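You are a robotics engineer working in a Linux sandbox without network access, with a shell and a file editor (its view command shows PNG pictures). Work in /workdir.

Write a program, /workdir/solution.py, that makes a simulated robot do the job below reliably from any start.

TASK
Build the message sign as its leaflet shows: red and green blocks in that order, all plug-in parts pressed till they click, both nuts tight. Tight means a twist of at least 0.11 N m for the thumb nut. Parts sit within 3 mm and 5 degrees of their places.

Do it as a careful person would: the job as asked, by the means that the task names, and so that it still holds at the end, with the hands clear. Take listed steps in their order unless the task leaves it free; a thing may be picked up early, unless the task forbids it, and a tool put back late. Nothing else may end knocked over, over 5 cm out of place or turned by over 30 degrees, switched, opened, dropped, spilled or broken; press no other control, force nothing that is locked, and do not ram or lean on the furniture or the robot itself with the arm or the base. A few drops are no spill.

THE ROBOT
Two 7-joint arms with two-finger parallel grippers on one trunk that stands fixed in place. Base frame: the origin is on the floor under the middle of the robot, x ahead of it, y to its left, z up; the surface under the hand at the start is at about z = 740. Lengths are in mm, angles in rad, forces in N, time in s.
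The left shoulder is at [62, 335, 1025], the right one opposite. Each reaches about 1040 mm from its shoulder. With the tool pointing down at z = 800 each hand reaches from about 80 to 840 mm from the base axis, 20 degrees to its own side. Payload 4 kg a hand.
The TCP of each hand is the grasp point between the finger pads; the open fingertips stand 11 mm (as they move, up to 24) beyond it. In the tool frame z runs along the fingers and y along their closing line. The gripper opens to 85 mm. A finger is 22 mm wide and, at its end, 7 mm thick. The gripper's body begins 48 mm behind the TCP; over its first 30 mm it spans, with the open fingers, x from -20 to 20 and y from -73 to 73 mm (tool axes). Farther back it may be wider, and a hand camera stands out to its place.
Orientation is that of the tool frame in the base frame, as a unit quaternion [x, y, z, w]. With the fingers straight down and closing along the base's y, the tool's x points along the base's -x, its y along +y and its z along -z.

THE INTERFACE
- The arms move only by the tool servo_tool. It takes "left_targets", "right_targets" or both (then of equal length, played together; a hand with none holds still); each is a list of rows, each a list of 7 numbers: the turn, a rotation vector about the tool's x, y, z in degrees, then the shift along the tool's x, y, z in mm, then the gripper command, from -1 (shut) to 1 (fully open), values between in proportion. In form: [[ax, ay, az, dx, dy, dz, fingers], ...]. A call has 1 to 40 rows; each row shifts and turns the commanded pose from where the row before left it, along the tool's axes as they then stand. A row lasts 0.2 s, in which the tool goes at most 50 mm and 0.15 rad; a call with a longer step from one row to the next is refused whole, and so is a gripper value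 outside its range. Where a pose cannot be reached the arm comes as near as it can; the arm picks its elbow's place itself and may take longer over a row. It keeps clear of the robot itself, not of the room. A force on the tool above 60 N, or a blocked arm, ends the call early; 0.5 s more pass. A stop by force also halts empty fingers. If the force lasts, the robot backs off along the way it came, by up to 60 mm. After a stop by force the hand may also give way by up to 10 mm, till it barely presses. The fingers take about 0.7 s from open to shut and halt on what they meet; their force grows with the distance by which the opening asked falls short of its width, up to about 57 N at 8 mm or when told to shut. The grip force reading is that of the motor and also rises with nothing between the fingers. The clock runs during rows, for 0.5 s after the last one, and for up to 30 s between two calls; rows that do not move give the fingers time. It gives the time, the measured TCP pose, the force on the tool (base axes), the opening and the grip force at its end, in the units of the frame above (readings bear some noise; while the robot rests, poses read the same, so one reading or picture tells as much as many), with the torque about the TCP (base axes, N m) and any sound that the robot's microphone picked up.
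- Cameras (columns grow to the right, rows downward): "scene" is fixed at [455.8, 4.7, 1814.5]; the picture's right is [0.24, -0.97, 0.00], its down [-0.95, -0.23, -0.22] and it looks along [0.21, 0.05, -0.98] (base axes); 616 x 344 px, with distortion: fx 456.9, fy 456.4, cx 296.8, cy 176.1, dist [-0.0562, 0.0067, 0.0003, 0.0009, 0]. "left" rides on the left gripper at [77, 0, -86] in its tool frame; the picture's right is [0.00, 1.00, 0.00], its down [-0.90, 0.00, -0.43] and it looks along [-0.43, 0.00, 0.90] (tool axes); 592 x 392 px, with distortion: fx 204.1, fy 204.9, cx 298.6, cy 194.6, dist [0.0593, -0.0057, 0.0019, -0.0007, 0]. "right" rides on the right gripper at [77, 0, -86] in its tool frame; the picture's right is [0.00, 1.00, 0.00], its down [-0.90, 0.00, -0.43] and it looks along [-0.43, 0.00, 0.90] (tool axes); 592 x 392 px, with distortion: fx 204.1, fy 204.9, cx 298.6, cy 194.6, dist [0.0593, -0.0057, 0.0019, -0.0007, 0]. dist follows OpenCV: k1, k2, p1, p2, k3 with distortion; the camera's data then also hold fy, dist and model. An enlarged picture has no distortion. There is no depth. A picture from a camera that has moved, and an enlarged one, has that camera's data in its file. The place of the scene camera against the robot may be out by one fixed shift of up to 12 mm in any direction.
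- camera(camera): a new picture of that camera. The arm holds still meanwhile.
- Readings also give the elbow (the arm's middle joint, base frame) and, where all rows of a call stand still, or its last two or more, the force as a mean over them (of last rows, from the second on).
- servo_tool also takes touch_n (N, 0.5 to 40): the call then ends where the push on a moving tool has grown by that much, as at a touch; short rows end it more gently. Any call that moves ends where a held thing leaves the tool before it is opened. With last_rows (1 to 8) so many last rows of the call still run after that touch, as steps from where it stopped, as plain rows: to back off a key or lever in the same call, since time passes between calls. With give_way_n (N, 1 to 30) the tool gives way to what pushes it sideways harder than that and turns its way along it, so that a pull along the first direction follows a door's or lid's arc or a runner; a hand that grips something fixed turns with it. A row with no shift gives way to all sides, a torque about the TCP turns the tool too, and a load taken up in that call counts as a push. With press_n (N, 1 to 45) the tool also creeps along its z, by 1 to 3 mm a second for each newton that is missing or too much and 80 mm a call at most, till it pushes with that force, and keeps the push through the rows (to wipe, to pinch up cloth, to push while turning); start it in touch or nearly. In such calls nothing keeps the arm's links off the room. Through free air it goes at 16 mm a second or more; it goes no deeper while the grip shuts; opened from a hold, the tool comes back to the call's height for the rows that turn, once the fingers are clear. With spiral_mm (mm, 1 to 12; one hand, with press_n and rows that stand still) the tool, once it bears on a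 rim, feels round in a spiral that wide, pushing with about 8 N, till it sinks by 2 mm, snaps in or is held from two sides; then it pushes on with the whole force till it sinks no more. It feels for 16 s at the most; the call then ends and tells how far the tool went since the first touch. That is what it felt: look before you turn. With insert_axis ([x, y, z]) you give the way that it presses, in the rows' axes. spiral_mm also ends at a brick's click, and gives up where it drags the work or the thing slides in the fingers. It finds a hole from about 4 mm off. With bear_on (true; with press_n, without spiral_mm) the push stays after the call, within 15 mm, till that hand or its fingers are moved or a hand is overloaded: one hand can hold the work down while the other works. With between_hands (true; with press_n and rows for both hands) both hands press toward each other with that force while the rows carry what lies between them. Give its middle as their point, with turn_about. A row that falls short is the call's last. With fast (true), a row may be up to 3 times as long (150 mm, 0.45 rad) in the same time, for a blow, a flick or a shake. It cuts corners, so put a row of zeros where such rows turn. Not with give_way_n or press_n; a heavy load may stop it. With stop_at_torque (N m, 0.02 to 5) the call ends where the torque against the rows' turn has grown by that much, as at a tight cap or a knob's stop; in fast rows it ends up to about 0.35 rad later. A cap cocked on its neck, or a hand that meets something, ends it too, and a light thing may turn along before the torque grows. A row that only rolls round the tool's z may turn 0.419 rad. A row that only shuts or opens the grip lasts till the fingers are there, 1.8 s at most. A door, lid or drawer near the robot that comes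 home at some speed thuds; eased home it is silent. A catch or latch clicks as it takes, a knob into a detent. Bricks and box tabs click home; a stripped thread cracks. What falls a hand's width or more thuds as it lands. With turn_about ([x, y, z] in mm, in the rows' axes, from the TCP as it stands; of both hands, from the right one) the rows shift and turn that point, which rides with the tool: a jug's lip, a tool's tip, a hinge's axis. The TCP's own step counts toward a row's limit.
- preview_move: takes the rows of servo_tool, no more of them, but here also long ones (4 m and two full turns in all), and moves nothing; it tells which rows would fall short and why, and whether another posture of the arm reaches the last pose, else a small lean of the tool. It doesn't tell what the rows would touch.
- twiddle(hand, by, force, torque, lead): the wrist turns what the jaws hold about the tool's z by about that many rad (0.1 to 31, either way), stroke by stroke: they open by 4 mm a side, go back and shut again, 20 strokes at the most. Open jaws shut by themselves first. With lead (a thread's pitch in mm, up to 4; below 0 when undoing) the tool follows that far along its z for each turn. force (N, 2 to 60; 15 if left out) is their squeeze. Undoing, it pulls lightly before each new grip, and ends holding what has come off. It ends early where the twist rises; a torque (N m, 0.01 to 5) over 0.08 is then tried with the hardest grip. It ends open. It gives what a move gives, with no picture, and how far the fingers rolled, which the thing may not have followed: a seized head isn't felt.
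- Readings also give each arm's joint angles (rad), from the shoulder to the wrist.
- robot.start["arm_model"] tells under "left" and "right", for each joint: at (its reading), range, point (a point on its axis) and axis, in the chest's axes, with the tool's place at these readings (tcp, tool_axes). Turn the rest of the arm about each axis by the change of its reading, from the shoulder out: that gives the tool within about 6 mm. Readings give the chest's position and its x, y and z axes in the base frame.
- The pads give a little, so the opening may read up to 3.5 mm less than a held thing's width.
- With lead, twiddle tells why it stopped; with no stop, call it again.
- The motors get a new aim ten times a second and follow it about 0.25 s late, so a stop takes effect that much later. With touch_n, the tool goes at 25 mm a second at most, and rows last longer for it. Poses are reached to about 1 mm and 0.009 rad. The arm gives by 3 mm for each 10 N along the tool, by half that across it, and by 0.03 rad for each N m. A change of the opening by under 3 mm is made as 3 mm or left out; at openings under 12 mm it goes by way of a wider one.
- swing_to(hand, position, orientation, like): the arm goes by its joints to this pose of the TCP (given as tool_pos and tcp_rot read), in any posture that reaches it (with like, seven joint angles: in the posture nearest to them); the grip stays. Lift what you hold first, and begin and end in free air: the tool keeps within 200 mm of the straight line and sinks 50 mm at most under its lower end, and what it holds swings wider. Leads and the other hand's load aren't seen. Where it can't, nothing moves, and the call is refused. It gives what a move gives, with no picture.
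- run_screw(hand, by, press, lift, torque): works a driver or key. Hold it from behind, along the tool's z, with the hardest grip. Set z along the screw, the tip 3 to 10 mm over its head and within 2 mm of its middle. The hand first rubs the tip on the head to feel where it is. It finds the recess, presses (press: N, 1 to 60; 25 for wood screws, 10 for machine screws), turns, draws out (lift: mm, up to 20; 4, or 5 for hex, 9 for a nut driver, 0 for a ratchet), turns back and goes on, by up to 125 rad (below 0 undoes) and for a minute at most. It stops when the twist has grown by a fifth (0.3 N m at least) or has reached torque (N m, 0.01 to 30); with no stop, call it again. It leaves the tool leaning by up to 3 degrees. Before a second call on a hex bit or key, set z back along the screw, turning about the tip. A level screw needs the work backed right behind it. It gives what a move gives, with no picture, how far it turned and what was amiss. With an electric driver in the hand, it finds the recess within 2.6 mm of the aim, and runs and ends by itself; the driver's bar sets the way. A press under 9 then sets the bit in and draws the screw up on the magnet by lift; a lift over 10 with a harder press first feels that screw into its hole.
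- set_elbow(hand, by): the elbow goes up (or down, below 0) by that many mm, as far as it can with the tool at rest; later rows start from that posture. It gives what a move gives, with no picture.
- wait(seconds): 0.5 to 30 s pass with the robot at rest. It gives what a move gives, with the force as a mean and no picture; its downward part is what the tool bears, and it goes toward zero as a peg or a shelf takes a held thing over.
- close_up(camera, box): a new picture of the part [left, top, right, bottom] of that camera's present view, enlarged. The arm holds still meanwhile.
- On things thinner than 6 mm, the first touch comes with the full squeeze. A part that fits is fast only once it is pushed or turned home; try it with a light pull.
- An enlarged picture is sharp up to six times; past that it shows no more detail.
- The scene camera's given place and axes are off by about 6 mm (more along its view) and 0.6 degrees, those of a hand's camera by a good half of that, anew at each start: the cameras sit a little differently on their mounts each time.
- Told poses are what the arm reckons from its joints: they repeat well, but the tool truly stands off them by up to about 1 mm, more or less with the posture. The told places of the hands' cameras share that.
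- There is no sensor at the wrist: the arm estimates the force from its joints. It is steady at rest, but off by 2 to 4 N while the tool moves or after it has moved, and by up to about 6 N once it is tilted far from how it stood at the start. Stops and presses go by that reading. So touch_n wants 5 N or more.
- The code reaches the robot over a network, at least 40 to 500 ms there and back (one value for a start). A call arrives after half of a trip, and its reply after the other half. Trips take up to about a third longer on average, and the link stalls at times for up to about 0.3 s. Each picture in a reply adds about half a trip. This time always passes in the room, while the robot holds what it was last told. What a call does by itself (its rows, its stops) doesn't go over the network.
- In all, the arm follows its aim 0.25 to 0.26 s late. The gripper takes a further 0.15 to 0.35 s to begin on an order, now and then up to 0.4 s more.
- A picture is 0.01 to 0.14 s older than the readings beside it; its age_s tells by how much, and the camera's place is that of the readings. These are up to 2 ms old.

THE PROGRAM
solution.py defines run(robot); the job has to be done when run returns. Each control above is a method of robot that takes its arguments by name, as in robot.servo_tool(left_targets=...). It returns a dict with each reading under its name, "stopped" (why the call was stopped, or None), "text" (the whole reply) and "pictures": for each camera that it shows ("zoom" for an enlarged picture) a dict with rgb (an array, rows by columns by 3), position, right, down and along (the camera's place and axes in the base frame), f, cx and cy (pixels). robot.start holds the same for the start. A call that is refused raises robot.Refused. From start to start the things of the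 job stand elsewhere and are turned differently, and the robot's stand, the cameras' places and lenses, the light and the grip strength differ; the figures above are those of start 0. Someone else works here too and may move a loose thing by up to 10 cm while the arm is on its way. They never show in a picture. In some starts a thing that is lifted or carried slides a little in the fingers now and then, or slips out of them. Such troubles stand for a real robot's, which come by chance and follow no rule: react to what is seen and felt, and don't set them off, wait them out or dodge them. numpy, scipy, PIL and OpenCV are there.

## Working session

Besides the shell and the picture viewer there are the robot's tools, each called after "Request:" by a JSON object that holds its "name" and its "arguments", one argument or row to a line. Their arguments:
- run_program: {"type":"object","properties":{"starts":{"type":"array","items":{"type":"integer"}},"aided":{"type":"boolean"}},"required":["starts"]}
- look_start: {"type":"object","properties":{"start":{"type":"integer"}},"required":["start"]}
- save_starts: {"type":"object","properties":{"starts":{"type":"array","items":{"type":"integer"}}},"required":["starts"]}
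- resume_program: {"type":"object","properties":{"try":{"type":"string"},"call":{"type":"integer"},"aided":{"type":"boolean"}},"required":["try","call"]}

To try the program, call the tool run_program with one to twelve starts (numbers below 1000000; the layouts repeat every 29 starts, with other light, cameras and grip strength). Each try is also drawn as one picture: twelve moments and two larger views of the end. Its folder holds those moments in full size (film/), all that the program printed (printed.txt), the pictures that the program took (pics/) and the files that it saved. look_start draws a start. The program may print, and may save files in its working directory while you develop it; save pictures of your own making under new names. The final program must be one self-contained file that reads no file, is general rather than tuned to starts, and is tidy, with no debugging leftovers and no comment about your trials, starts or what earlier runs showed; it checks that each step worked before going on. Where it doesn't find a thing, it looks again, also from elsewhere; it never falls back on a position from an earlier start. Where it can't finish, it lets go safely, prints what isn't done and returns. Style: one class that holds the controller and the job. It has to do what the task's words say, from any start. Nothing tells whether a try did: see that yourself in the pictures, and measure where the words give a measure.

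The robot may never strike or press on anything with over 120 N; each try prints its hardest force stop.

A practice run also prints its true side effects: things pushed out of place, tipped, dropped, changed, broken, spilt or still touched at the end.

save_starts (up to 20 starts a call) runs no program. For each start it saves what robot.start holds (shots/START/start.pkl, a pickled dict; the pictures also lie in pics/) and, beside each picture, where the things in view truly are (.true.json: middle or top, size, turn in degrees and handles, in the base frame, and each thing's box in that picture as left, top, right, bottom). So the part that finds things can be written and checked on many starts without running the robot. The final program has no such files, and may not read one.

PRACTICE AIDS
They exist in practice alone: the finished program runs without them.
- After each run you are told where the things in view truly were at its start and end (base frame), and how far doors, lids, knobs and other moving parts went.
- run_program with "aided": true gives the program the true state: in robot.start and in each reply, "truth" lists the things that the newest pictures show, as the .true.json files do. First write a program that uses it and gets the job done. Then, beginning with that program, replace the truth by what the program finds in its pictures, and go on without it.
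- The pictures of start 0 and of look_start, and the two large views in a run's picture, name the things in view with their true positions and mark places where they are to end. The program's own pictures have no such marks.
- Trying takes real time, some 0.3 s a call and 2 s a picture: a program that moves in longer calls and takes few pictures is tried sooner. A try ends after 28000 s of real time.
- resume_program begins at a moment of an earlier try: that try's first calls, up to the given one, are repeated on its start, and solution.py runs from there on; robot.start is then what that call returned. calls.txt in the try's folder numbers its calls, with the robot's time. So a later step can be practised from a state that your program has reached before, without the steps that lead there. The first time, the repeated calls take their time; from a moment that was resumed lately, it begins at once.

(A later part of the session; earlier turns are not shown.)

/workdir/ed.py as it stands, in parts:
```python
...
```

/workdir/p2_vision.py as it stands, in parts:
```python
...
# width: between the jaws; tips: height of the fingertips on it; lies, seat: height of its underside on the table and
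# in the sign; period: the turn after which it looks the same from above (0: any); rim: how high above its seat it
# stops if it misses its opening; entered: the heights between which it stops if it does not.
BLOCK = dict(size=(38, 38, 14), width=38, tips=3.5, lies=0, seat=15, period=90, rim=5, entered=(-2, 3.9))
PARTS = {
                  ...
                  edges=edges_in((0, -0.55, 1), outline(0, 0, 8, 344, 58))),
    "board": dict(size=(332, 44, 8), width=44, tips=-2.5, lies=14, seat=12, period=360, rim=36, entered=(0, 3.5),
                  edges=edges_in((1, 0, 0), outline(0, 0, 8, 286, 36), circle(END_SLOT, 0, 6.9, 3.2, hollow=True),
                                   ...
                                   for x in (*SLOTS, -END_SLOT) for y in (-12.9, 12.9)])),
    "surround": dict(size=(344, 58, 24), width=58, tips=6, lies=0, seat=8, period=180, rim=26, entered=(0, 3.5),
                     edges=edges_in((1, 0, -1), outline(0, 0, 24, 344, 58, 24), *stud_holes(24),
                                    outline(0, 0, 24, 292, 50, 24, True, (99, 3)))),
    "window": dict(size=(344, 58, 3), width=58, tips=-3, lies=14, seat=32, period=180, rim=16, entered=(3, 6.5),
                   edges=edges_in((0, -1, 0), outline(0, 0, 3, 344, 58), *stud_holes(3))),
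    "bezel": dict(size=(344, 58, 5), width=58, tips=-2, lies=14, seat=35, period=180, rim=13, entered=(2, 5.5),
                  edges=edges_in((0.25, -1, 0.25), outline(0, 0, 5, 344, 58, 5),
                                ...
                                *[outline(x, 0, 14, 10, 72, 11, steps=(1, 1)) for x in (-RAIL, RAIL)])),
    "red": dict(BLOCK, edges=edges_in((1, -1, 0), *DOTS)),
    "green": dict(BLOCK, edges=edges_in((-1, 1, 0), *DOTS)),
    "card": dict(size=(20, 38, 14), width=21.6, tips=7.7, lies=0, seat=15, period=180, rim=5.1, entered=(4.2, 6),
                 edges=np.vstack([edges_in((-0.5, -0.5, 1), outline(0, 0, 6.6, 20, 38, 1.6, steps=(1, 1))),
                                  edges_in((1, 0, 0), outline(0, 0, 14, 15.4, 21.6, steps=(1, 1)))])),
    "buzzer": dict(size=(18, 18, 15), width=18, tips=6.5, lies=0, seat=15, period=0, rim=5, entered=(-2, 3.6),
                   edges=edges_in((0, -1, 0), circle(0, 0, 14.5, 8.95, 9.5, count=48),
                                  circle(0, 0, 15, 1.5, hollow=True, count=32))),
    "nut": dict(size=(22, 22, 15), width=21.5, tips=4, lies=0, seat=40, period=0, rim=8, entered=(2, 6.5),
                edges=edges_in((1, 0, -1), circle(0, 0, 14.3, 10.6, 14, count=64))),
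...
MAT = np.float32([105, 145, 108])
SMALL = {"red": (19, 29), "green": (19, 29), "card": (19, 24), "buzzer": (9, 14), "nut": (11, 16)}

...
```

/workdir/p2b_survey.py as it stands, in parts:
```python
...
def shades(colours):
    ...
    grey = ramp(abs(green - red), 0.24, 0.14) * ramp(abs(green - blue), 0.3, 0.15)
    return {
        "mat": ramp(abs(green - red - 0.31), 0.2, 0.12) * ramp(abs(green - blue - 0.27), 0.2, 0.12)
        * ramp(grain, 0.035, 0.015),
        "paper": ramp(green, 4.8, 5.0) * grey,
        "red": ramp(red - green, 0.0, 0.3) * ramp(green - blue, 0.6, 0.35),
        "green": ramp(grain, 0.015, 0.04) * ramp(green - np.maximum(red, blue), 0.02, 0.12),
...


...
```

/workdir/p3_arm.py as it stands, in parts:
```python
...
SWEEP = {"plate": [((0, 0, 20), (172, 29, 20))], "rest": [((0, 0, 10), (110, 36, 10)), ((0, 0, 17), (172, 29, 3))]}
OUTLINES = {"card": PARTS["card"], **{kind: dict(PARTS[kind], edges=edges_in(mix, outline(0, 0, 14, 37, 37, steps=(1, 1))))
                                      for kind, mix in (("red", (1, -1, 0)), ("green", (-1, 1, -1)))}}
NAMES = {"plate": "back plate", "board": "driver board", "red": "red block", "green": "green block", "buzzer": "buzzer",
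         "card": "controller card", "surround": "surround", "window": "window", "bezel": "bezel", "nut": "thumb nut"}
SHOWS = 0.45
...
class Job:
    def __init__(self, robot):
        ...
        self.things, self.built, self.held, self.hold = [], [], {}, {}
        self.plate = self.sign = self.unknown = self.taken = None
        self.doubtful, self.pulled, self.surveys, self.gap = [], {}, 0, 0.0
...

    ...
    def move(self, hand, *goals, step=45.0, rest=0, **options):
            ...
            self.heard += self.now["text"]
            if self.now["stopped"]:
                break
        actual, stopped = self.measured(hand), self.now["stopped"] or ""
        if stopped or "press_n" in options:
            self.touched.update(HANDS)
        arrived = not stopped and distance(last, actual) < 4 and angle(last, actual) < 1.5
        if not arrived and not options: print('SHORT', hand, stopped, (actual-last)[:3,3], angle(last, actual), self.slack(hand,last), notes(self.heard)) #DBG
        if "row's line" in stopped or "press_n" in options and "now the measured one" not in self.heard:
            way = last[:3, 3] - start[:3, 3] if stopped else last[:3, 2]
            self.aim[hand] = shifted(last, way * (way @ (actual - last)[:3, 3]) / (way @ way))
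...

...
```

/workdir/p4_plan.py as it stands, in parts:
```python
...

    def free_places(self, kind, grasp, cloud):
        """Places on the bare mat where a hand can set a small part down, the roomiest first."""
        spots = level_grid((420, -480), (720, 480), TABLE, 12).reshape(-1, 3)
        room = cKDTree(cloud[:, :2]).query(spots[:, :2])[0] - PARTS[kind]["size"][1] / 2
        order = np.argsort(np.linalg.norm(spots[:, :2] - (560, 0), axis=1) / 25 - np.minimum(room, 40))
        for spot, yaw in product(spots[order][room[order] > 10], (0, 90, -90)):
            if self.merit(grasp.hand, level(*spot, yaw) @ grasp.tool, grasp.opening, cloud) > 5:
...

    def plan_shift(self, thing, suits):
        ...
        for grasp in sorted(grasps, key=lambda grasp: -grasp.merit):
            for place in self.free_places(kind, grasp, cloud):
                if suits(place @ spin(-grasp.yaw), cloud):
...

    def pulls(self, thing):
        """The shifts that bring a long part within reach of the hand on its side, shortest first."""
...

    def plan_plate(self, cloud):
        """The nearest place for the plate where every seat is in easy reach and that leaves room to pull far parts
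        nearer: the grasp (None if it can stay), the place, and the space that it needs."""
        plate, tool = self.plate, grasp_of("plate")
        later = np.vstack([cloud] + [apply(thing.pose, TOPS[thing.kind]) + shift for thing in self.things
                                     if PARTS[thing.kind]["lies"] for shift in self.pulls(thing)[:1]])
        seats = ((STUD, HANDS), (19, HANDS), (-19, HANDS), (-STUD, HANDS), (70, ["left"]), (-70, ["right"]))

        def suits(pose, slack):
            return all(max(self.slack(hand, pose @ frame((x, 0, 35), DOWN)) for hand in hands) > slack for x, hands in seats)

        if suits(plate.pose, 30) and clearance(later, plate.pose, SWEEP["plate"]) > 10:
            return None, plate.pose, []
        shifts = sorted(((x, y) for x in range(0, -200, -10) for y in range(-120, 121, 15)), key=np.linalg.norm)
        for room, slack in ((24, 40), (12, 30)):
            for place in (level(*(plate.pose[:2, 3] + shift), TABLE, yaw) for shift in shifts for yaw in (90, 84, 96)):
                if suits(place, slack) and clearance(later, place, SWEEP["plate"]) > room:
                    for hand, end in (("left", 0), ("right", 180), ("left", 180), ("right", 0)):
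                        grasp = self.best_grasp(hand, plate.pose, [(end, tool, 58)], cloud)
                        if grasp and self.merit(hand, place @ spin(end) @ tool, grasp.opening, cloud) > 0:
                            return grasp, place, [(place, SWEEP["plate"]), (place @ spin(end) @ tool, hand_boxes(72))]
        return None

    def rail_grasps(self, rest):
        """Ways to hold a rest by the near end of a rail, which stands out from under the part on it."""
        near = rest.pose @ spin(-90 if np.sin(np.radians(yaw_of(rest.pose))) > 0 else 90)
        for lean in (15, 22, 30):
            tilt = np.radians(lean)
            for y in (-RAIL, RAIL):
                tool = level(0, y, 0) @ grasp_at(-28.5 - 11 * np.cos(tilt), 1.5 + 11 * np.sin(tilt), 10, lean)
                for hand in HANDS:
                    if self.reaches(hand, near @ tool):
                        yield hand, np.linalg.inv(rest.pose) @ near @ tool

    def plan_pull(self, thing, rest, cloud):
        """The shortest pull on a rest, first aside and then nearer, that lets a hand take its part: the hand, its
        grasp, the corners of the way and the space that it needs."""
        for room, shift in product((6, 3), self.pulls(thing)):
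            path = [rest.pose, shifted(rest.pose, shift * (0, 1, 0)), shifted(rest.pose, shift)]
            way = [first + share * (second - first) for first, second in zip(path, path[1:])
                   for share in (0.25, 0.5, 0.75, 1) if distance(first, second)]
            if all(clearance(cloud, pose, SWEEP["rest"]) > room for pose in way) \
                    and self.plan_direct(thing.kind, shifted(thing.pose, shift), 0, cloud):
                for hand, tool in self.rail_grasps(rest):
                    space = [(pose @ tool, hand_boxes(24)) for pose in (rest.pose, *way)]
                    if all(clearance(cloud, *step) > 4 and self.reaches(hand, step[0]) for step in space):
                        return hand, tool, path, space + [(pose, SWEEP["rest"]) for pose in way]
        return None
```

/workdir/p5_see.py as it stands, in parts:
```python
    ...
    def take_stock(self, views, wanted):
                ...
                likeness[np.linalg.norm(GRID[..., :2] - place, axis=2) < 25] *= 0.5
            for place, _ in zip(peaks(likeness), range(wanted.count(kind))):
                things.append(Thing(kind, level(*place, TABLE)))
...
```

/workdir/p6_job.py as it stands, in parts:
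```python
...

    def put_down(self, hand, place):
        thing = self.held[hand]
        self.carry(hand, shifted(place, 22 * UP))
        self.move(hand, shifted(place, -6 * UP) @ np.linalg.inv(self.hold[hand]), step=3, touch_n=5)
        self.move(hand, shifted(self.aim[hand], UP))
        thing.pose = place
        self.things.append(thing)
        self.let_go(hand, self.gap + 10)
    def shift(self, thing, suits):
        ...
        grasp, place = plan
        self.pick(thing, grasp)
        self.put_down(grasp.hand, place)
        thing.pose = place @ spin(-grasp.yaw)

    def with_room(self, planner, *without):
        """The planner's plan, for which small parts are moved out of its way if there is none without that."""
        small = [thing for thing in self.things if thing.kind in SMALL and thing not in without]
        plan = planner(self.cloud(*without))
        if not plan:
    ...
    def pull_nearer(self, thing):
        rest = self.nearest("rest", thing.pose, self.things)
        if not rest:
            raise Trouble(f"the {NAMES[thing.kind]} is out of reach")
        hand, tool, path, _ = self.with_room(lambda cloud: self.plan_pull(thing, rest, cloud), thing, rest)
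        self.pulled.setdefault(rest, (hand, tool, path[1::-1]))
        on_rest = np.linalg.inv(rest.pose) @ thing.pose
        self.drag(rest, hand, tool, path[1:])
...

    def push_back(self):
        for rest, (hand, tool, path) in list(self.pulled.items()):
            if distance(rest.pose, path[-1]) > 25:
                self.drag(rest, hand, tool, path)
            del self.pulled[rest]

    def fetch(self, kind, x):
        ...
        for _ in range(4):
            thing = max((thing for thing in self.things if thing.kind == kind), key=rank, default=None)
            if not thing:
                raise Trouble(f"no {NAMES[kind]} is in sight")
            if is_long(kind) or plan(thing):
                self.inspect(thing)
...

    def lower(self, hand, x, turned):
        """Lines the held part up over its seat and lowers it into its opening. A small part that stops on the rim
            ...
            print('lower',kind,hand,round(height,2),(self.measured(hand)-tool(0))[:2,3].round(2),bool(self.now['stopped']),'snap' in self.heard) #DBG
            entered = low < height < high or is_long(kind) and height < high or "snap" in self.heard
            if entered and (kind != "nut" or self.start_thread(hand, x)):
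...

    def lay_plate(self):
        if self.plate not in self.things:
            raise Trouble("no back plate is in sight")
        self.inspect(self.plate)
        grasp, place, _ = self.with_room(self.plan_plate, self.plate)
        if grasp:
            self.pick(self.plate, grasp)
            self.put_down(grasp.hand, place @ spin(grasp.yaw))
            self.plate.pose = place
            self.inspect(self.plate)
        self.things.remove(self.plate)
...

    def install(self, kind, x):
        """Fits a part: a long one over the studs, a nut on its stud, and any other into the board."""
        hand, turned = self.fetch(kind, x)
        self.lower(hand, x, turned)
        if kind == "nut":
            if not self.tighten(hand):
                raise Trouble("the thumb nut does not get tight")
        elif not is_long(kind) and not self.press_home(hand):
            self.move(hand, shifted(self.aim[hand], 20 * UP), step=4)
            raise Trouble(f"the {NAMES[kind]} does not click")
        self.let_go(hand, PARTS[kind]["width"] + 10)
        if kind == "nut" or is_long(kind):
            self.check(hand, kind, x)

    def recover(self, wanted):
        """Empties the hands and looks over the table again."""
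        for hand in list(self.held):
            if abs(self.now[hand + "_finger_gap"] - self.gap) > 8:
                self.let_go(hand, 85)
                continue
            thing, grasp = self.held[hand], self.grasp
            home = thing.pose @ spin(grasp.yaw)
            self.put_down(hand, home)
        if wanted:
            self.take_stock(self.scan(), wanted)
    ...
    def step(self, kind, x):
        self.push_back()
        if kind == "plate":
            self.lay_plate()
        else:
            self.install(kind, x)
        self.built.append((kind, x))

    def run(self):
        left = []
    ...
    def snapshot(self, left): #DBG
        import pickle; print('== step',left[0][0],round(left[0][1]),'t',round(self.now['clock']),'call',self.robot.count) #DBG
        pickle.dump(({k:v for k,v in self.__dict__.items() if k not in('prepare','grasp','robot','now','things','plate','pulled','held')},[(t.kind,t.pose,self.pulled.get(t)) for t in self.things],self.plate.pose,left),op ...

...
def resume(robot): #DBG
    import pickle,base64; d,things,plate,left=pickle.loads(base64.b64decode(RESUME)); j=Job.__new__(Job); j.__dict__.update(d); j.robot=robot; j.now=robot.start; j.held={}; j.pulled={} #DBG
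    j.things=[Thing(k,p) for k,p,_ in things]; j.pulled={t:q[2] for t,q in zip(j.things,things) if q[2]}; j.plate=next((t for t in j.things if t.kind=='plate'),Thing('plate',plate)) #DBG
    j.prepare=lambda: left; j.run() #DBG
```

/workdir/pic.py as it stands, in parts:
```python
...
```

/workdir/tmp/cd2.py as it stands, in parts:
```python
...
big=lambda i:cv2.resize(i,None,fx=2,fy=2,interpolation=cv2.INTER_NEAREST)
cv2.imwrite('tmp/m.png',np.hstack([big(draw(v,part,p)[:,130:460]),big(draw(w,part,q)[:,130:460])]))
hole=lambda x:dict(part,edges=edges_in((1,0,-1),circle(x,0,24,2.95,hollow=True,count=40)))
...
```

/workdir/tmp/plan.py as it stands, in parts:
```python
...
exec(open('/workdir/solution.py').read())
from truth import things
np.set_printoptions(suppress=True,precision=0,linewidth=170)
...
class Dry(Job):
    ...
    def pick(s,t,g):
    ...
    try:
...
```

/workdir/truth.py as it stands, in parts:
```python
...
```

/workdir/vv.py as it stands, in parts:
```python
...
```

```bash
cd /workdir && python3 - <<'EOF'
from ed import sub
sub('p3_arm.py','''            if self.now["stopped"]:
                break
        actual''','''            if self.now["stopped"]:
                break
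        if not (options or self.now["stopped"]) and distance(last, self.measured(hand)) > 2.5:
            self.now = self.robot.servo_tool(**{hand + "_targets": still * 5})
        actual''')
sub('p3_arm.py','''        if stopped or "press_n" in options:
            self.touched.update(HANDS)
        arrived = not stopped and distance(last, actual) < 4 and angle(last, actual) < 1.5
''','''        arrived = not stopped and distance(last, actual) < 4 and angle(last, actual) < 1.5
        if not arrived or "press_n" in options:
            self.touched.update(HANDS)
''')
sub('p6_job.py','''            entered = low < height''','''            for _ in range(2):
                if is_long(kind) or low < height < high or "snap" in self.heard:
                    break
                self.move(hand, rest=3, press_n=8, spiral_mm=2.5)
                height = self.measured(hand)[2, 3] - tool(0)[2, 3]
                print('spiral',round(height,2),(self.measured(hand)-tool(0))[:2,3].round(2),self.now[hand+'_ft_force'],[l for l in self.heard.split('\\n') if not l.startswith(('left','right','chest'))]) #DBG
            entered = low < height''')
EOF
./build.sh runs/029_start22/state_215.pkl; sed -i 's/j.prepare=lambda: left; j.run()/j.prepare=lambda: left[:STEPS]; j.run()/' p6_job.py; cat > build.sh <<'EOF'
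#!/bin/bash
# build.sh [state.pkl [steps]]
cat p1_geom.py p2_vision.py p2b_survey.py p3_arm.py p4_plan.py p5_see.py p6_job.py > solution.py
if [ -n "$1" ]; then echo "RESUME='$(base64 -w0 $1)';STEPS=${2:-99} #DBG" >> solution.py; fi
python3 -m py_compile solution.py
EOF
./build.sh runs/029_start22/state_215.pkl 3
```

```text
(no output)
```

Request:
{"name": "resume_program", "arguments": {
  "try": "029_start22",
  "call": 215
}}

```text
start 22: the program ran to its end; ended at 584 s after 113 calls; force stops 0; side effects: none; picture: runs/030_start22/film.png
truly, at the start (base frame, mm): sign back plate middle [727.0, -59.0, 764.0], turned -90.0 degrees; driver board middle [554.0, 102.0, 758.0], turned -91.0 degrees; sign surround middle [558.0, -263.0, 752.0], turned -88.0 degrees; sign window middle [870.0, 136.0, 755.0], turned -80.0 degrees; sign bezel middle [884.0, -253.0, 756.0], turned -86.0 degrees; green dot matrix block middle [737.0, 167.0, 747.0], turned 170.0 degrees; red dot matrix block middle [635.0, 178.0, 747.0], turned -100.0 degrees; red dot matrix block middle [644.0, -346.0, 747.0], turned 55.0 degrees; green dot matrix block middle [732.0, -282.0, 747.0], turned 150.0 degrees; red dot matrix block middle [722.0, 225.0, 747.0], turned 4.0 degrees; red dot matrix block middle [654.0, 264.0, 747.0], turned 102.0 degrees; controller card middle [715.0, -518.0, 747.0], turned 71.0 degrees; buzzer middle [624.0, -475.0, 748.0], turned 31.0 degrees; thumb nut middle [739.0, -458.0, 747.0], turned 103.0 degrees; thumb nut middle [623.0, -154.0, 747.0], turned -163.0 degrees; parts rest middle [554.0, 102.0, 747.0], turned -91.0 degrees
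truly, at the end (base frame, mm): sign back plate middle [665.0, -48.0, 764.0], turned -96.0 degrees; driver board middle [664.0, -49.0, 756.0], turned -96.0 degrees; sign surround middle [558.0, -263.0, 752.0], turned -88.0 degrees; sign window middle [870.0, 136.0, 755.0], turned -80.0 degrees; sign bezel middle [884.0, -253.0, 756.0], turned -86.0 degrees; green dot matrix block middle [675.0, 48.0, 762.0], turned 84.0 degrees; red dot matrix block middle [658.0, -107.0, 762.0], turned -96.0 degrees; red dot matrix block middle [666.0, -29.0, 762.0], turned 84.0 degrees; green dot matrix block middle [662.0, -68.0, 762.0], turned -97.0 degrees; red dot matrix block middle [671.0, 9.0, 762.0], turned -96.0 degrees; red dot matrix block middle [654.0, 264.0, 747.0], turned 102.0 degrees; controller card middle [715.0, -518.0, 747.0], turned 71.0 degrees; buzzer middle [624.0, -475.0, 748.0], turned 31.0 degrees; thumb nut middle [739.0, -458.0, 747.0], turned 103.0 degrees; thumb nut middle [648.0, -264.0, 747.0], turned 166.0 degrees; power lead middle [669.0, -625.0, 743.0]
The sign is built.
```

```bash
cd /workdir && cut -c1-420 runs/030_start22/log.txt | grep -v ^stock | head -60
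```

```text
== step red 19 t 384 call 0
  locate red 0.79 1.0 [ 644.5 -346.2  739.9] 54.81
  label [0.26 0.96]
  locate red 0.89 1.0 [ 644.5 -346.2  739.9] -125.2
pick red right 9.6 0 [-0.1  0.3  0.2] None
  taken 1.0 [-0.86  0.35 -0.21] [ 0.05  0.08 -0.01]
  held 1.0 [-0.15  0.07 -0.13] [ 0.02  0.09 -0.01] [1.0, 0.31, 0.62, 0.19]
  sign 0.97 [667.03 -46.76 739.98] 83.9 [0.1  0.07 0.25]
lower red right 8.99 [0.25 0.21] True False
spiral 1.19 [-0.75 -0.39] [-1.2, 2.2, 3.1] ['clock: 441.0', 'the right tool went since the first touch: [-1.2, -0.8, -7.9]', 'stopped in row 3 (right hand): it sank and bears again, or is held from two sides; the commanded pose is now the measured one']
  press 20 False 20.7;  press 32 True 32.5;== step green -19 t 449 call 30
  locate green 0.75 1.0 [ 733.2 -282.1  739.8] 60.29
  label [0.98 0.25]
  locate green 0.83 1.0 [ 733.1 -281.9  739.9] -29.7
pick green right 9.8 0 [-0.   0.4  0.5] None
  taken 1.0 [-1.57  0.39  0.13] [0.33 0.05 0.03]
  held 1.0 [0.06 0.07 0.1 ] [ 0.13  0.02 -0.06] [1.0, 0.29, 0.57, 0.19]
  sign 1.0 [667.47 -46.5  739.92] 83.87 [0.1  0.07 0.22]
lower green right 8.5 [0.6  0.59] True False
spiral -0.8 [-1.7  -1.41] [1.0, 0.8, 0.6] ['clock: 483.0', 'the right tool went since the first touch: [-2.5, -1.9, -9.0]', 'heard: snap', 'stopped in row 3 (right hand): it sank and bears again, or is held from two sides; the commanded pose is now the measured one']
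== step red -58 t 487 call 55
  locate red 0.83 1.0 [635.1 178.9 740.2] 79.81
  label [1.01 0.29]
  locate red 0.85 1.0 [634.1 176.7 740.4] -100.27
pick red left 10.0 0 [0.  0.3 0.1] None
  taken 1.0 [-0.12  0.    0.11] [-0.4   0.21  0.24]
  locate red 0.83 1.0 [563.8 -48.7 740.4] -90.11
  label [0.34 0.95]
  locate red 0.84 1.0 [565.6 -47.  739.8] 89.87
pick red right 9.6 0 [-0.4  0.4 -0.6] None
  taken 1.0 [-0.45  0.33 -0.21] [-0.2  -0.13 -0.04]
  held 1.0 [-0.12  0.04 -0.11] [-0.06  0.05  0.01] [1.0, 0.31, 0.61, 0.2]
  sign 0.99 [666.72 -47.16 739.98] 83.8 [0.1  0.11 0.25]
lower red right 8.2 [0.44 0.01] True False
spiral 1.2 [-3.16 -2.49] [0.3, 2.2, -0.5] ['clock: 569.5', 'the right tool went since the first touch: [-3.0, -2.3, 0.1]', 'stopped in row 3 (right hand): it sank and bears again, or is held from two sides; the commanded pose is now the measured one']
  press 20 False 19.7;  press 32 True 32.2;The sign is built.
```

```bash
cd /workdir && cat > st.py <<'EOF'
# load a saved state as a dry Job
__name__='x'
exec(open('/workdir/tmp/plan.py').read())
def state(f):
    d,things,plate,left=pickle.load(open(f,'rb')); j=Dry.__new__(Dry); j.__dict__.update(d); j.held={}; j.out=[]
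    j.things=[Thing(k,p) for k,p,_ in things]; j.pulled={t:q[2] for t,q in zip(j.things,things) if q[2]}; j.plate=next((t for t in j.things if t.kind=='plate'),Thing('plate',plate)); return j,left
def plot(j,name='tmp/m.png'):
    im=np.full((720,1300,3),255,np.uint8); P=lambda p:(int(600-p[1]),int(1060-p[0]))
    for x in range(400,1001,100): cv2.line(im,P((x,600)),P((x,-700)),(220,220,220)); cv2.putText(im,str(x),P((x,595)),0,.5,(0,0,0))
    for y in range(-600,501,100): cv2.line(im,P((340,y)),P((1060,y)),(220,220,220)); cv2.putText(im,str(y),P((350,y)),0,.5,(0,0,0))
    for h in HANDS: cv2.circle(im,P(j.shoulder[h]),int(np.sqrt((j.arm_length-20)**2-50**2)),(0,0,255),1)
    for t in j.things+([Thing('plate',j.sign)] if j.sign is not None else []):
        c=apply(t.pose,corners(t.kind)[[0,2,6,4]]); cv2.polylines(im,[np.array([P(p) for p in c])],True,(0,0,0),1)
        if t.kind!='rest': cv2.putText(im,t.kind[:5],P(t.pose[:2,3]),0,.5,(200,0,0),1)
    for p in j.unknown: cv2.circle(im,P(p),2,(0,150,0) if 745<p[2]<751 else (0,0,200) if p[2]>751 else (200,200,200),-1)
    cv2.imwrite(name,im)
EOF
cat > tmp/a.py <<'EOF'
exec(open('/workdir/st.py').read())
j,left=state('runs/029_start10/state_488.pkl'); j.push_back(); plot(j)
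t=next(t for t in j.things if t.kind=='bezel'); rest=j.nearest('rest',t.pose,j.things); cloud=j.cloud(t,rest,*[q for q in j.things if q.kind=='nut'])
for sh in j.pulls(t)[:30]:
    p=shifted(rest.pose,sh); print(sh,round(clearance(cloud,p,SWEEP['rest'])),bool(j.plan_direct('bezel',shifted(t.pose,sh),0,cloud)),[(h[0],round(lean_of(T)),round(clearance(cloud,rest.pose@T,hand_boxes(24))),round(clearance(cloud,p@T,hand_boxes(24)))) for h,T in j.rail_grasps(rest)][:2])
EOF
python3 tmp/a.py
```

```text
(no output)
```

View /workdir/tmp/m.png

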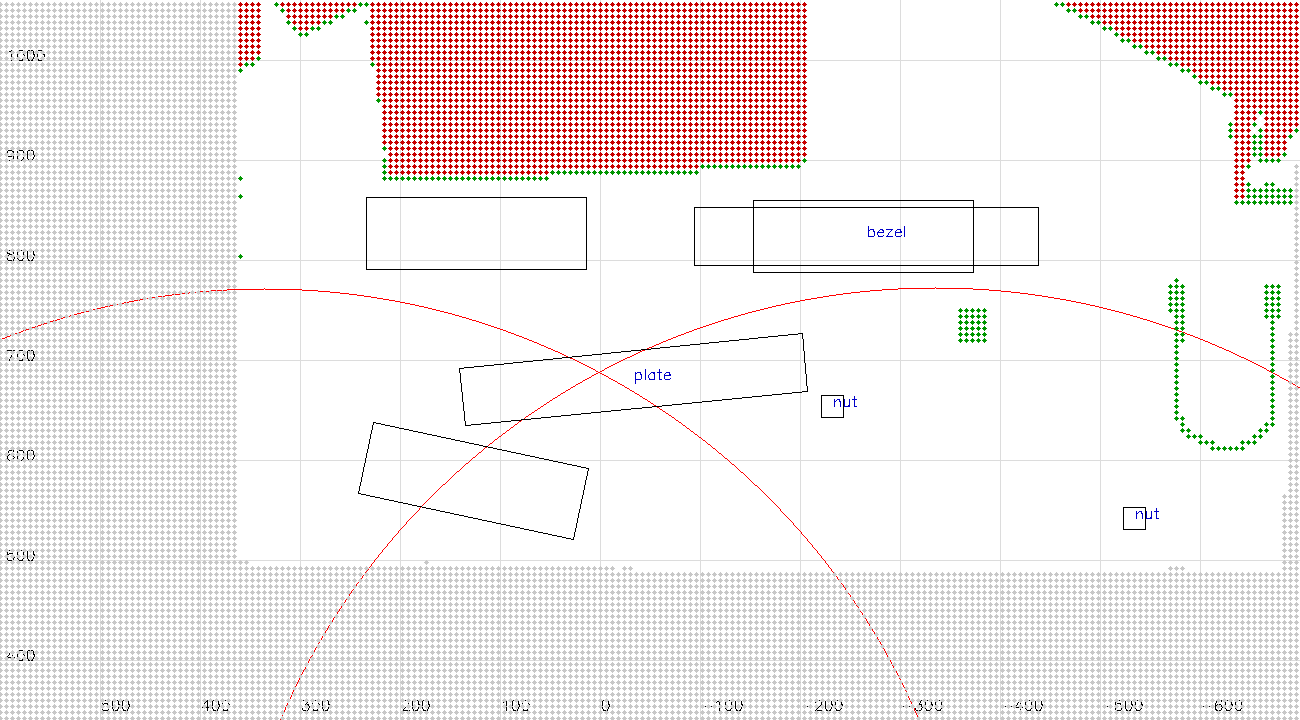

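```bash
cd /workdir && rm -f log.txt; sed -i "s#^from truth import things#from truth import things; print=builtins.print#" tmp/plan.py && cat truth.py && cat > tmp/a.py <<'EOF'
exec(open('/workdir/st.py').read())
import json
ims=[];H={}
for s in range(29):
    st=pickle.load(open(f'shots/{s}/start.pkl','rb')); p=st['pictures']['scene']; v=dict(p,pose=told_pose(p))
    g=level_grid((450,-600),(950,500),750,2); c,_=sample(v,np.float32(p['rgb']),g)
    m=c.min(2); w=(m>0.72*np.percentile(m,99))&(np.ptp(c,axis=2)<0.22*c.max(2))
    for t in things(s):
        if 'holder' not in t['name']:
            l=apply(np.linalg.inv(level(*t['centre'][:2],750,t['yaw'])),g); w&=~np.all(np.abs(l[...,:2])<np.array(t['size'][:2])/2+8,-1)
    n,lab,stats,cen=cv2.connectedComponentsWithStats(np.uint8(w))
    c=[(450+2*cen[i][1],-600+2*cen[i][0]) for i in range(1,n) if 120<stats[i,4]<330 and max(stats[i,2:4])<21 and min(stats[i,2:4])>11]
    H[s]=c; print(s,np.array(c),[np.array(t['centre'][:2]) for t in things(s) if 'holder' in t['name']])
pickle.dump(H,open('tmp/holders.pkl','wb'))
EOF
python3 tmp/a.py
```

```text
import json,numpy as np
def things(s):
    T={}
    for c in ['scene','left','right']:
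        for t in json.load(open(f'/workdir/shots/{s%29}/pics/000_{c}.true.json'))['things']:
            T[(t['name'],tuple(t['centre']))]=t
    return list(T.values())
0 [[ 696. -273.]] []
1 [[ 586. -312.]] []
2 [[ 640. -313.]] []
3 [[ 693. -310.]] []
4 [] [array([ 690., -420.])]
5 [[ 643. -226.]
 [ 912. -535.]] []
6 [] []
7 [[ 687. -281.]] []
8 [[ 685. -423.]] []
9 [] []
10 [[ 734. -369.]] []
11 [[ 606. -410.]] []
12 [[ 696. -215.]] [array([ 690., -220.])]
13 [[ 595. -356.]] []
14 [[ 712. -263.]] []
15 [[ 736. -325.]] []
16 [[ 655. -377.]] []
17 [[ 637. -272.]] []
18 [[ 655. -220.]] []
19 [] []
20 [[ 657. -313.]] []
21 [[ 731. -328.]] [array([ 740., -320.])]
22 [[ 739. -375.]] []
23 [[ 460. -548.]
 [ 630. -409.]] []
24 [[ 697. -273.]] []
25 [[ 702. -334.]] [array([ 690., -320.])]
26 [[ 735. -261.]] []
27 [[ 684. -223.]] []
28 [[ 764. -212.]] []
```

```bash
cd /workdir && python3 - <<'EOF'
from ed import sub
s=open('p4_plan.py').read()
i=s.index('    def pulls(self, thing):'); j=s.index('    def rail_grasps(')
s=s[:i]+'''    def plan_plate(self, cloud):
        """The nearest place for the plate where every seat is in easy reach and that leaves room to pull far parts
        nearer: the grasp (None if it can stay), the place, and the space that it needs."""
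        plate, tool, pulls = self.plate, grasp_of("plate"), []
        loose = [thing for thing in self.things if thing.kind in SMALL]
        for thing in self.things:
            rest = PARTS[thing.kind]["lies"] and self.nearest("rest", thing.pose, self.things)
            if rest and not self.reaches(*self.outer_grasp(thing)):
                pull = self.plan_pull(thing, rest, self.cloud(thing, rest, plate, *loose))
                pulls += pull[-1] if pull else []
        seats = ((STUD, HANDS), (19, HANDS), (-19, HANDS), (-STUD, HANDS), (70, ["left"]), (-70, ["right"]))
        sign = np.vstack([TOPS[kind] + PARTS[kind]["seat"] * UP for kind in ("plate", "bezel")])

        def suits(pose, room, slack, space):
            return (all(max(self.slack(hand, pose @ frame((x, 0, 35), DOWN)) for hand in hands) > slack for x, hands in seats)
                    and clearance(cloud, pose, SWEEP["plate"]) > room
                    and all(clearance(apply(pose, sign), *step) > 11 for step in space))

        if suits(plate.pose, 10, 30, pulls):
            return None, plate.pose, []
        shifts = sorted(product(range(0, -200, -10), range(-120, 121, 15)), key=np.linalg.norm)
        for demands, shift, yaw in product(((24, 40, pulls), (12, 30, pulls), (12, 50, []), (12, 30, [])), shifts, (90, 84, 96)):
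            place = level(*(plate.pose[:2, 3] + shift), TABLE, yaw)
            if suits(place, *demands):
                for hand, end in (("left", 0), ("right", 180), ("left", 180), ("right", 0)):
                    grasp = self.best_grasp(hand, plate.pose, [(end, tool, 58)], cloud)
                    if grasp and self.merit(hand, place @ spin(end) @ tool, grasp.opening, cloud) > 0:
                        return grasp, place, [(place, SWEEP["plate"]), (place @ spin(end) @ tool, hand_boxes(72))]
        return None

    def outer_grasp(self, thing):
        """The hand on a long part's side of the sign, and the tool's pose on the part's outer half."""
        left = thing.pose[1, 3] > self.plate.pose[1, 3]
        return HANDS[not left], thing.pose @ spin(180 * (left != (thing.pose[1, 0] > 0))) @ grasp_of(thing.kind)

'''+s[j:]
i=s.index('    def plan_pull(')
s=s[:i]+'''    def plan_pull(self, thing, rest, cloud):
        """The shortest pull on a rest, first aside and then nearer, that lets a hand take its part: the hand, its
        grasp, the corners of the way and the space that it needs."""
        taker, take = self.outer_grasp(thing)
        shifts = sorted(product(range(0, -160, -6), range(-90, 91, 15), [0]), key=np.linalg.norm)
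        for room, shift in product((6, 3), np.array(shifts)):
            path = [rest.pose, shifted(rest.pose, shift * (0, 1, 0)), shifted(rest.pose, shift)]
            way = [first + share * (second - first) for first, second in zip(path, path[1:])
                   for share in (0.25, 0.5, 0.75, 1) if distance(first, second)]
            space = [(shifted(take, shift), hand_boxes(68))] + [(pose, SWEEP["rest"]) for pose in way[::-1]]
            if self.reaches(taker, shifted(take, shift), 20) and all(clearance(cloud, *step) > room for step in space):
                for hand, tool in self.rail_grasps(rest):
                    holds = [(pose @ tool, hand_boxes(24)) for pose in (rest.pose, *way)]
                    if all(clearance(cloud, *step) > 4 and self.reaches(hand, step[0]) for step in holds):
                        return hand, tool, path, space + holds
        return None
'''
open('p4_plan.py','w').write(s)
sub('tmp/plan.py',"    edge=min(","""    H=pickle.load(open('/workdir/tmp/holders.pkl','rb'))[s]
    if len(unk)==1: unk+=[apply(level(*(h+rng.normal(0,4,2)*bool(noise)),736,0),TOPS['red']*[.9,.9,1]) for h in H if 550<h[0]<800]
    edge=min(""")
sub('tmp/plan.py',"j=make(s); t0","j=make(s%29,s//29); t0")
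EOF
./build.sh; (python3 tmp/plan.py 0 4 7 8 10 12 14 15 3 9 > tmp/o1.txt 2>&1 & python3 tmp/plan.py $(seq 21 28) > tmp/o2.txt 2>&1; wait); cat tmp/o1.txt tmp/o2.txt
```

```text
0 [plate[665. -13.]>[645. -13.]] [red] [red] drag[-30.   0.]L15 drag[30.  0.]L15 drag[-18.   0.]L15 [nut] 8
4 [plate[ 649. -109.]>[ 649. -109.]] [red] [red] drag[-42.   0.]L15 drag[42.  0.]L15 5
7 [green] [buzzer] drag[-30.   0.]L15 drag[30.  0.]L15 [nut] 10
8 [red] [red] drag[-36.  15.]L15 drag[ 36. -15.]L15 [nut] 7
10 [plate[740. -92.]>[690. -47.]] [red] [red] drag[-72.   0.]L15 drag[72.  0.]L15 FAIL bezel: there is no room to work 5
12 [plate[665.  76.]>[645.  76.]] [buzzer] [card] drag[-60.   0.]L15 drag[60.  0.]L15 drag[-24.   0.]L15 [nut] 10
14 [plate[644.  21.]>[644.  36.]] drag[-30.   0.]L15 drag[30.  0.]L15 drag[-30.  75.]L15 drag[ 30. -75.]L15 [nut] 8
15 [nut] [plate[714. -36.]>[654. -36.]] [red] [red] [buzzer] drag[-96.   0.]L15 drag[96.  0.]L15 drag[-96.  45.]L15 drag[ 96. -45.]L15 13
3 [red] [nut] [nut] 10
9 [red] [red] [nut] 6
21 [plate[697. -49.]>[667. -49.]] [red] drag[-54.   0.]L15 drag[54.  0.]L15 drag[-60.  60.]L15 drag[ 60. -60.]L15 10
22 [plate[727. -59.]>[667. -44.]] [red] [buzzer] drag[-96.  30.]L15 drag[ 96. -30.]L15 drag[-126.   75.]L15 drag[126. -75.]L15 [nut] 13
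23 [red] drag[-36.  15.]L15 drag[ 36. -15.]L15 [nut] 8
24 [buzzer] [card] drag[-36.   0.]L15 drag[36.  0.]L15 10
25 [plate[672. -50.]>[662. -50.]] [red] [red] [card] drag[-18.   0.]L15 [nut] 11
26 [plate[705.  19.]>[665.  94.]] [green] [buzzer] drag[-78.   0.]L15 drag[78.  0.]L15 drag[-102.   75.]L15 drag[102. -75.]L15 [nut] 12
27 [plate[667.  99.]>[667.  84.]] [green] [buzzer] drag[-54.   0.]L15 drag[54.  0.]L15 [nut] [nut] 11
28 [red] [card] [plate[739. 103.]>[669.  58.]] [buzzer] drag[-72.   0.]L15 drag[72.  0.]L15 FAIL bezel: there is no room to work 11
```

```bash
cd /workdir && cat > tmp/a.py <<'EOF'
exec(open('/workdir/vv.py').read())
H=pickle.load(open('tmp/holders.pkl','rb'))
ims=[]
for r,s in (('029_start10',10),('029_start21',21),('029_start22',22),('029_start28',28),('027_start0',0),('027_start3',3)):
    R=Run(r); ks=R.ks(0,25)[:4]; vs=[R.V(k,'right') for k in ks]; h=H[s][0]
    v=min(vs,key=lambda v:np.linalg.norm(v['pose'][:2,3]-h))
    ims.append(ortho(v,level(*h,750),100,100,0.5))
    c,_=from_above(v,GRID); 
    sh=shades(c); m=np.linalg.norm(GRID[...,:2]-h,axis=2)<12; print(c[m].mean(0),sh['paper'][m].mean(),sh['buzzer'][m].mean())
cv2.imwrite('tmp/m.png',np.hstack(ims)[:,:,::-1])
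EOF
python3 tmp/a.py
```

```text
[191.9  191.71 174.95] 0.9243762 0.016287992
[155.46 161.44 142.65] 0.7020969 0.019554306
[179.67 178.28 162.82] 0.9010038 0.039315116
[110.19 146.56 111.3 ] 0.1090993 0.0
[182.45 181.45 163.83] 0.8889046 0.030784974
[165.74 171.9  152.53] 0.7585351 0.024941597
```

View /workdir/tmp/m.png

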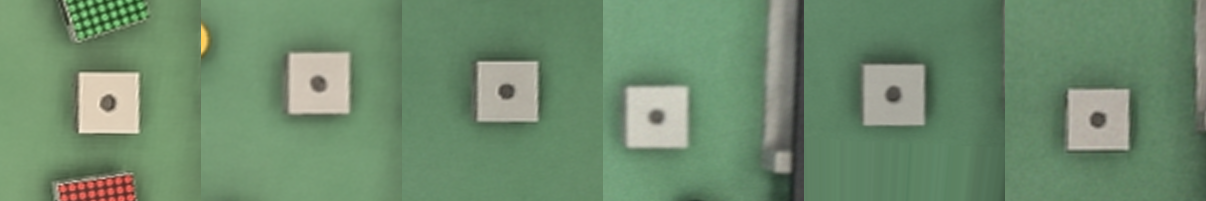

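```bash
cd /workdir && python3 - <<'EOF'
from ed import sub
sub('p2_vision.py','''    "red": dict(BLOCK''','''    "holder": dict(size=(30, 30, 10), width=30, tips=2.5, lies=0, period=90,
                   edges=edges_in((1, 0, 0), outline(0, 0, 10, 30, 30, steps=(1, 1)), circle(0, 0, 10, 4, hollow=True))),
    "red": dict(BLOCK''')
sub('p2_vision.py','"nut": (11, 16)}','"nut": (11, 16), "holder": (15, 23)}')
sub('p2b_survey.py','''    return {
        "mat"''','''    paper = ramp(green, 4.8, 5.0) * grey
    return {
        "mat"''')
sub('p2b_survey.py','''        "paper": ramp(green, 4.8, 5.0) * grey,
''','''        "paper": paper,
        "holder": paper,
''')
sub('p3_arm.py','OUTLINES = {"card": PARTS["card"], **','OUTLINES = {"card": PARTS["card"], "holder": PARTS["holder"], **')
sub('p3_arm.py','"nut": "thumb nut"}','"nut": "thumb nut",\n         "holder": "buzzer holder"}')
sub('p3_arm.py','self.plate = self.sign = self.unknown = self.taken = None','self.plate = self.sign = self.unknown = self.taken = self.grasp = self.borrowed = None')
sub('p5_see.py','range(wanted.count(kind)))','range(wanted.count(kind) or kind == "holder"))')
sub('p4_plan.py','''    def free_places(self, kind, grasp, cloud):
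        """Places on the bare mat where a hand can set a small part down, the roomiest first."""
        spots = level_grid((420, -480), (720, 480), TABLE, 12).reshape(-1, 3)
        room = cKDTree(cloud[:, :2]).query(spots[:, :2])[0] - PARTS[kind]["size"][1] / 2
''','''    def free_places(self, thing, grasp, cloud):
        """Places on the bare mat where a hand can set a small part down, the roomiest first."""
        spots = level_grid((420, -480), (720, 480), TABLE, 12).reshape(-1, 3)
        room = cKDTree(cloud[:, :2]).query(spots[:, :2])[0] - PARTS[thing.kind]["size"][1] / 2
        yaws = [yaw_of(thing.pose) + grasp.yaw] if thing.kind == "holder" else (0, 90, -90)
''')
sub('p4_plan.py','room[order] > 10], (0, 90, -90)):','room[order] > 10], yaws):')
sub('p4_plan.py','self.free_places(kind, grasp, cloud)','self.free_places(thing, grasp, cloud)')
sub('p4_plan.py','*step) > 11 for step in space))','*step) > room / 2 for step in space))')
sub('p6_job.py','''        self.pick(thing, grasp)
        self.put_down(grasp.hand, place)
        thing.pose = place @ spin(-grasp.yaw)
''','''        self.pick(thing, grasp)
        if thing.kind == "holder":
            self.borrowed = self.borrowed or (grasp, thing.pose)
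        self.put_down(place)
''')
sub('p6_job.py','''    def put_down(self, hand, place):
        thing = self.held[hand]
''','''    def put_down(self, place):
        """Sets the held part on the table, with its gripped sides as in the place given."""
        hand = self.grasp.hand
        thing = self.held[hand]
''')
sub('p6_job.py','''        thing.pose = place
        self.things.append(thing)''','''        thing.pose = place @ spin(-self.grasp.yaw)
        self.things.append(thing)''')
sub('p6_job.py','''            self.put_down(grasp.hand, place @ spin(grasp.yaw))
            self.plate.pose = place
''','''            self.put_down(place @ spin(grasp.yaw))
''')
sub('p6_job.py','''            thing, grasp = self.held[hand], self.grasp
            home = thing.pose @ spin(grasp.yaw)
            self.put_down(hand, home)
''','''            self.put_down(self.held[hand].pose @ spin(self.grasp.yaw))
''')
sub('p6_job.py','''        small = [thing for thing in self.things if thing.kind in SMALL and thing not in without]
''','''        small = [thing for thing in self.things if thing.kind in SMALL and (thing.kind != "holder" or self.built)]
''')
sub('p6_job.py','''    def push_back(self):
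        for rest, (hand, tool, path) in list(self.pulled.items()):
            if distance(rest.pose, path[-1]) > 25:
                self.drag(rest, hand, tool, path)
            del self.pulled[rest]
''','''    def tidy(self):
        """Brings back a rest that was pulled nearer, and the holder if it was in the way of that."""
        for rest, (hand, tool, path) in list(self.pulled.items()):
            if distance(rest.pose, path[-1]) > 25 or self.borrowed:
                self.drag(rest, hand, tool, path)
            del self.pulled[rest]
        if self.borrowed:
            (grasp, home), holder = self.borrowed, self.choose("holder")
            self.inspect(holder)
            holder.pose = level(*holder.pose[:3, 3], yaw_of(home) + wrap(yaw_of(holder.pose) - yaw_of(home), 90))
            self.pick(holder, grasp)
            self.put_down(home @ spin(grasp.yaw))
            self.borrowed = None

    def choose(self, kind, rank=lambda thing: 0):
        thing = max((thing for thing in self.things if thing.kind == kind), key=rank, default=None)
        if not thing:
            raise Trouble(f"no {NAMES[kind]} is in sight")
        return thing
''')
sub('p6_job.py','''            thing = max((thing for thing in self.things if thing.kind == kind), key=rank, default=None)
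            if not thing:
                raise Trouble(f"no {NAMES[kind]} is in sight")
            if is_long''','''            thing = self.choose(kind, rank)
            if is_long''')
sub('p6_job.py','''        if self.plate not in self.things:
            raise Trouble("no back plate is in sight")
        self.inspect(self.plate)
''','''        self.inspect(self.choose("plate"))
''')
sub('p6_job.py','''        self.push_back()
        if kind == "plate":
            self.lay_plate()
        else:
            self.install(kind, x)
''','''        if kind == "plate":
            self.lay_plate()
        else:
            if self.pulled_for != kind:
                self.tidy()
            self.install(kind, x)
''')
sub('p6_job.py','''        self.pulled.setdefault(rest, (hand, tool, path[1::-1]))
''','''        self.pulled.setdefault(rest, (hand, tool, path[1::-1]))
''')
sub('p6_job.py','''        rest = self.nearest("rest", thing.pose, self.things)
        if not rest:''','''        rest, self.pulled_for = self.nearest("rest", thing.pose, self.things), thing.kind
        if not rest:''')
sub('p3_arm.py','self.grasp = self.borrowed = None','self.grasp = self.borrowed = self.pulled_for = None')
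sub('p6_job.py',"not in('prepare','grasp',","not in('prepare','borrowed','grasp',")
sub('p6_job.py',"j.held={}; j.pulled={} #DBG","j.held={}; j.pulled={}; j.borrowed=None; j.pulled_for=None #DBG")
sub('tmp/plan.py',"s.things.remove(t); s.held[g.hand]=t","s.things.remove(t); s.held[g.hand]=t; s.grasp=g")
sub('tmp/plan.py',"def put_down(s,h,p):\n        t=s.held.pop(h);","def put_down(s,p):\n        t=s.held.pop(s.grasp.hand); p=p@spin(-s.grasp.yaw);")
sub('tmp/plan.py',"if 'holder' in t['name']: unk.append(apply(level(*t['centre'][:2],736,0),TOPS['red']*[.9,.9,1]))","if 'holder' in t['name']: k='holder'")
sub('tmp/plan.py',"if len(unk)==1: unk+=[apply(level(*(h+rng.normal(0,4,2)*bool(noise)),736,0),TOPS['red']*[.9,.9,1]) for h in H if 550<h[0]<800]","if s==28: H=[np.array((742.,-208))]\n    if not any(t.kind=='holder' for t in j.things): j.things+=[Thing('holder',level(*(h+rng.normal(0,4,2)*bool(noise)),740,0)) for h in H if 550<h[0]<800]")
EOF
./build.sh; (python3 tmp/plan.py 0 4 7 8 10 12 14 15 39 44 50 > tmp/o1.txt 2>&1 & python3 tmp/plan.py $(seq 21 28) 51 55 57 > tmp/o2.txt 2>&1; wait); cat tmp/o1.txt tmp/o2.txt
```

```text
0 [plate[665. -13.]>[645. -13.]] [red] [red] drag[-30.   0.]L15 drag[30.  0.]L15 drag[-18.   0.]L15 [nut] 7
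4 [red] [red] drag[-42.   0.]L15 drag[42.  0.]L15 5
7 [green] [buzzer] drag[-30.   0.]L15 drag[30.  0.]L15 [nut] 9
8 [red] [red] drag[-36.  15.]L15 drag[ 36. -15.]L15 [nut] 7
10 [plate[740. -92.]>[690. -47.]] [red] [red] drag[-72.   0.]L15 drag[72.  0.]L15 [holder] drag[-60. -75.]L15 drag[60. 75.]L15 [holder] [nut] 9
12 [plate[665.  76.]>[665.  76.]] [green] [buzzer] [card] drag[-60.   0.]L15 drag[60.  0.]L15 drag[-18. -45.]L15 drag[18. 45.]L15 [nut] 9
14 drag[-30.   0.]L15 drag[30.  0.]L15 drag[-30.  75.]L15 drag[ 30. -75.]L15 [nut] 7
15 [nut] [plate[714. -36.]>[664. -36.]] [red] [red] [buzzer] drag[-96.   0.]L15 drag[96.  0.]L15 drag[-96.  60.]L15 drag[ 96. -60.]L15 12
39 [plate[741. -91.]>[681. -31.]] [red] drag[-72.   0.]L15 drag[72.  0.]L15 drag[-60.  45.]L15 drag[ 60. -45.]L15 [nut] 10
44 [nut] [plate[715. -35.]>[665. -35.]] [red] [red] [buzzer] drag[-96.   0.]L15 drag[96.  0.]L15 drag[-102.   60.]L15 drag[102. -60.]L15 10
50 [plate[698. -48.]>[658. -78.]] [red] [red] drag[-54.   0.]L15 drag[54.  0.]L15 drag[-60.  45.]L15 drag[ 60. -45.]L15 10
21 [plate[697. -49.]>[657. -49.]] [red] drag[-54.   0.]L15 drag[54.  0.]L15 drag[-60.  45.]L15 drag[ 60. -45.]L15 8
22 [plate[727. -59.]>[667. -44.]] [red] [buzzer] drag[-96.  30.]L15 drag[ 96. -30.]L15 drag[-126.   75.]L15 drag[126. -75.]L15 [nut] 11
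23 [red] drag[-36.  15.]L15 drag[ 36. -15.]L15 [nut] 8
24 [buzzer] [card] drag[-36.   0.]L15 drag[36.  0.]L15 10
25 [plate[672. -50.]>[662. -50.]] [red] [red] [card] drag[-18.   0.]L15 [nut] 9
26 [plate[705.  19.]>[665.  94.]] [green] [buzzer] drag[-78.   0.]L15 drag[78.  0.]L15 drag[-102.   75.]L15 drag[102. -75.]L15 [nut] 11
27 [plate[667.  99.]>[667.  84.]] [green] [buzzer] drag[-54.   0.]L15 drag[54.  0.]L15 [nut] [nut] 11
28 [red] [card] [plate[739. 103.]>[669.  28.]] [red] [buzzer] drag[-72.   0.]L15 drag[72.  0.]L15 [holder] drag[-72.   0.]L15 drag[72.  0.]L15 [holder] [nut] 15
51 [plate[728. -58.]>[668. -58.]] [red] [red] [buzzer] drag[-96.  30.]L15 drag[ 96. -30.]L15 drag[-126.   75.]L15 drag[126. -75.]L15 [nut] 15
55 [plate[706.  20.]>[656.  95.]] [green] [buzzer] drag[-78.   0.]L15 drag[78.  0.]L15 drag[-108.   90.]L15 drag[108. -90.]L15 [nut] 11
57 [red] [card] [plate[740. 104.]>[660.  29.]] [red] [buzzer] drag[-72.   0.]L15 drag[72.  0.]L15 [holder] drag[-72.   0.]L15 drag[72.  0.]L15 [holder] [nut] 15
```

```bash
cd /workdir && python3 - <<'EOF'
from ed import sub
s=open('p2_vision.py').read()
for a,b in (('rim=5, entered=(-2, 3.9)','clear=11, entered=3.9'),('rim=36, entered=(0, 3.5)','clear=38, entered=3.5'),('rim=26, entered=(0, 3.5)','clear=42, entered=3.5'),('rim=16, entered=(3, 6.5)','clear=18, entered=6.5'),('rim=13, entered=(2, 5.5)','clear=15, entered=5.5'),('rim=5.1, entered=(4.2, 6)','clear=11, entered=6.5'),('rim=5, entered=(-2, 3.6)','clear=11, entered=3.6'),('rim=8, entered=(2, 6.5)','clear=14, entered=6'),
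 ('''rim: how high above its seat it
# stops if it misses its opening; entered: the heights between which it stops if it does not.''','''clear, entered: the heights over
# its seat above which it touches nothing, and below which it has found its opening.''')):
    assert a in s,a; s=s.replace(a,b)
open('p2_vision.py','w').write(s)
s=open('p6_job.py').read()
i=s.index('    def lower('); j=s.index('    def lay_plate(')
s=s[:i]+'''    def lower(self, hand, x, turned, aside):
        """Lines the held part up over its seat and lowers it; a small part that stops on the rim feels its way in.
        Tells whether it has entered."""
        kind = self.held[hand].kind
        clear, entered = PARTS[kind]["clear"], PARTS[kind]["entered"]
        hover = (-20, 0, 42) if kind != "nut" else (-30, 0, 25)
        if is_long(kind):
            hover = (0, 78 * np.sign(np.sin(np.radians(yaw_of(self.sign) + turned))), clear + 10)
        self.carry(hand, self.seat(kind, x, turned) @ frame(hover))
        if not self.sight(hand, x):
            self.find_sign(hand)
            return False
        home = self.seat(kind, x) @ level(*aside, 0, turned) @ np.linalg.inv(self.hold[hand])
        self.move(hand, shifted(home, (clear + 14) * UP))
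        self.settle(hand, shifted(home, clear * UP))
        self.move(hand, shifted(home, (entered - 2.5 if is_long(kind) else -1) * UP), step=3, touch_n=6)
        for spirals_left in (0,) if is_long(kind) else (2, 1, 0):
            print('lower',kind,hand,(self.measured(hand)-home)[:3,3].round(2),bool(self.now['stopped']),'snap' in self.heard, self.now['stopped'] if spirals_left<2 and not is_long(kind) else '') #DBG
            if (self.measured(hand) - home)[2, 3] < entered or "snap" in self.heard:
                return True
            if spirals_left:
                self.move(hand, rest=3, press_n=8, spiral_mm=2.5)
        return False

'''+s[j:]
i=s.index('    def install('); j=s.index('    def recover(')
s=s[:i]+'''    def install(self, kind, x):
        """Fits a part: a long one over the studs, a nut on its stud, and any other into the board."""
        hand, turned = self.fetch(kind, x)
        away = np.array((-0.3 * (kind in ("red", "green")), 0))
        for aside in away + ((0, 0), (0, 0), (0.7, 0), (-0.7, 0), (0, 0.7), (0, -0.7)):
            if self.lower(hand, x, turned, aside):
                if is_long(kind) or (self.start_thread(hand, x) if kind == "nut" else self.press_home(hand)):
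                    break
            self.move(hand, shifted(self.aim[hand], 15 * UP), step=4)
        else:
            raise Trouble(f"the {NAMES[kind]} does not go in")
        if kind == "nut" and not self.tighten(hand):
            raise Trouble("the thumb nut does not get tight")
        self.let_go(hand, PARTS[kind]["width"] + 10)
        if kind == "nut" or is_long(kind):
            self.check(hand, kind, x)

'''+s[j:]
open('p6_job.py','w').write(s)
EOF
./build.sh
```

```text
(no output)
```

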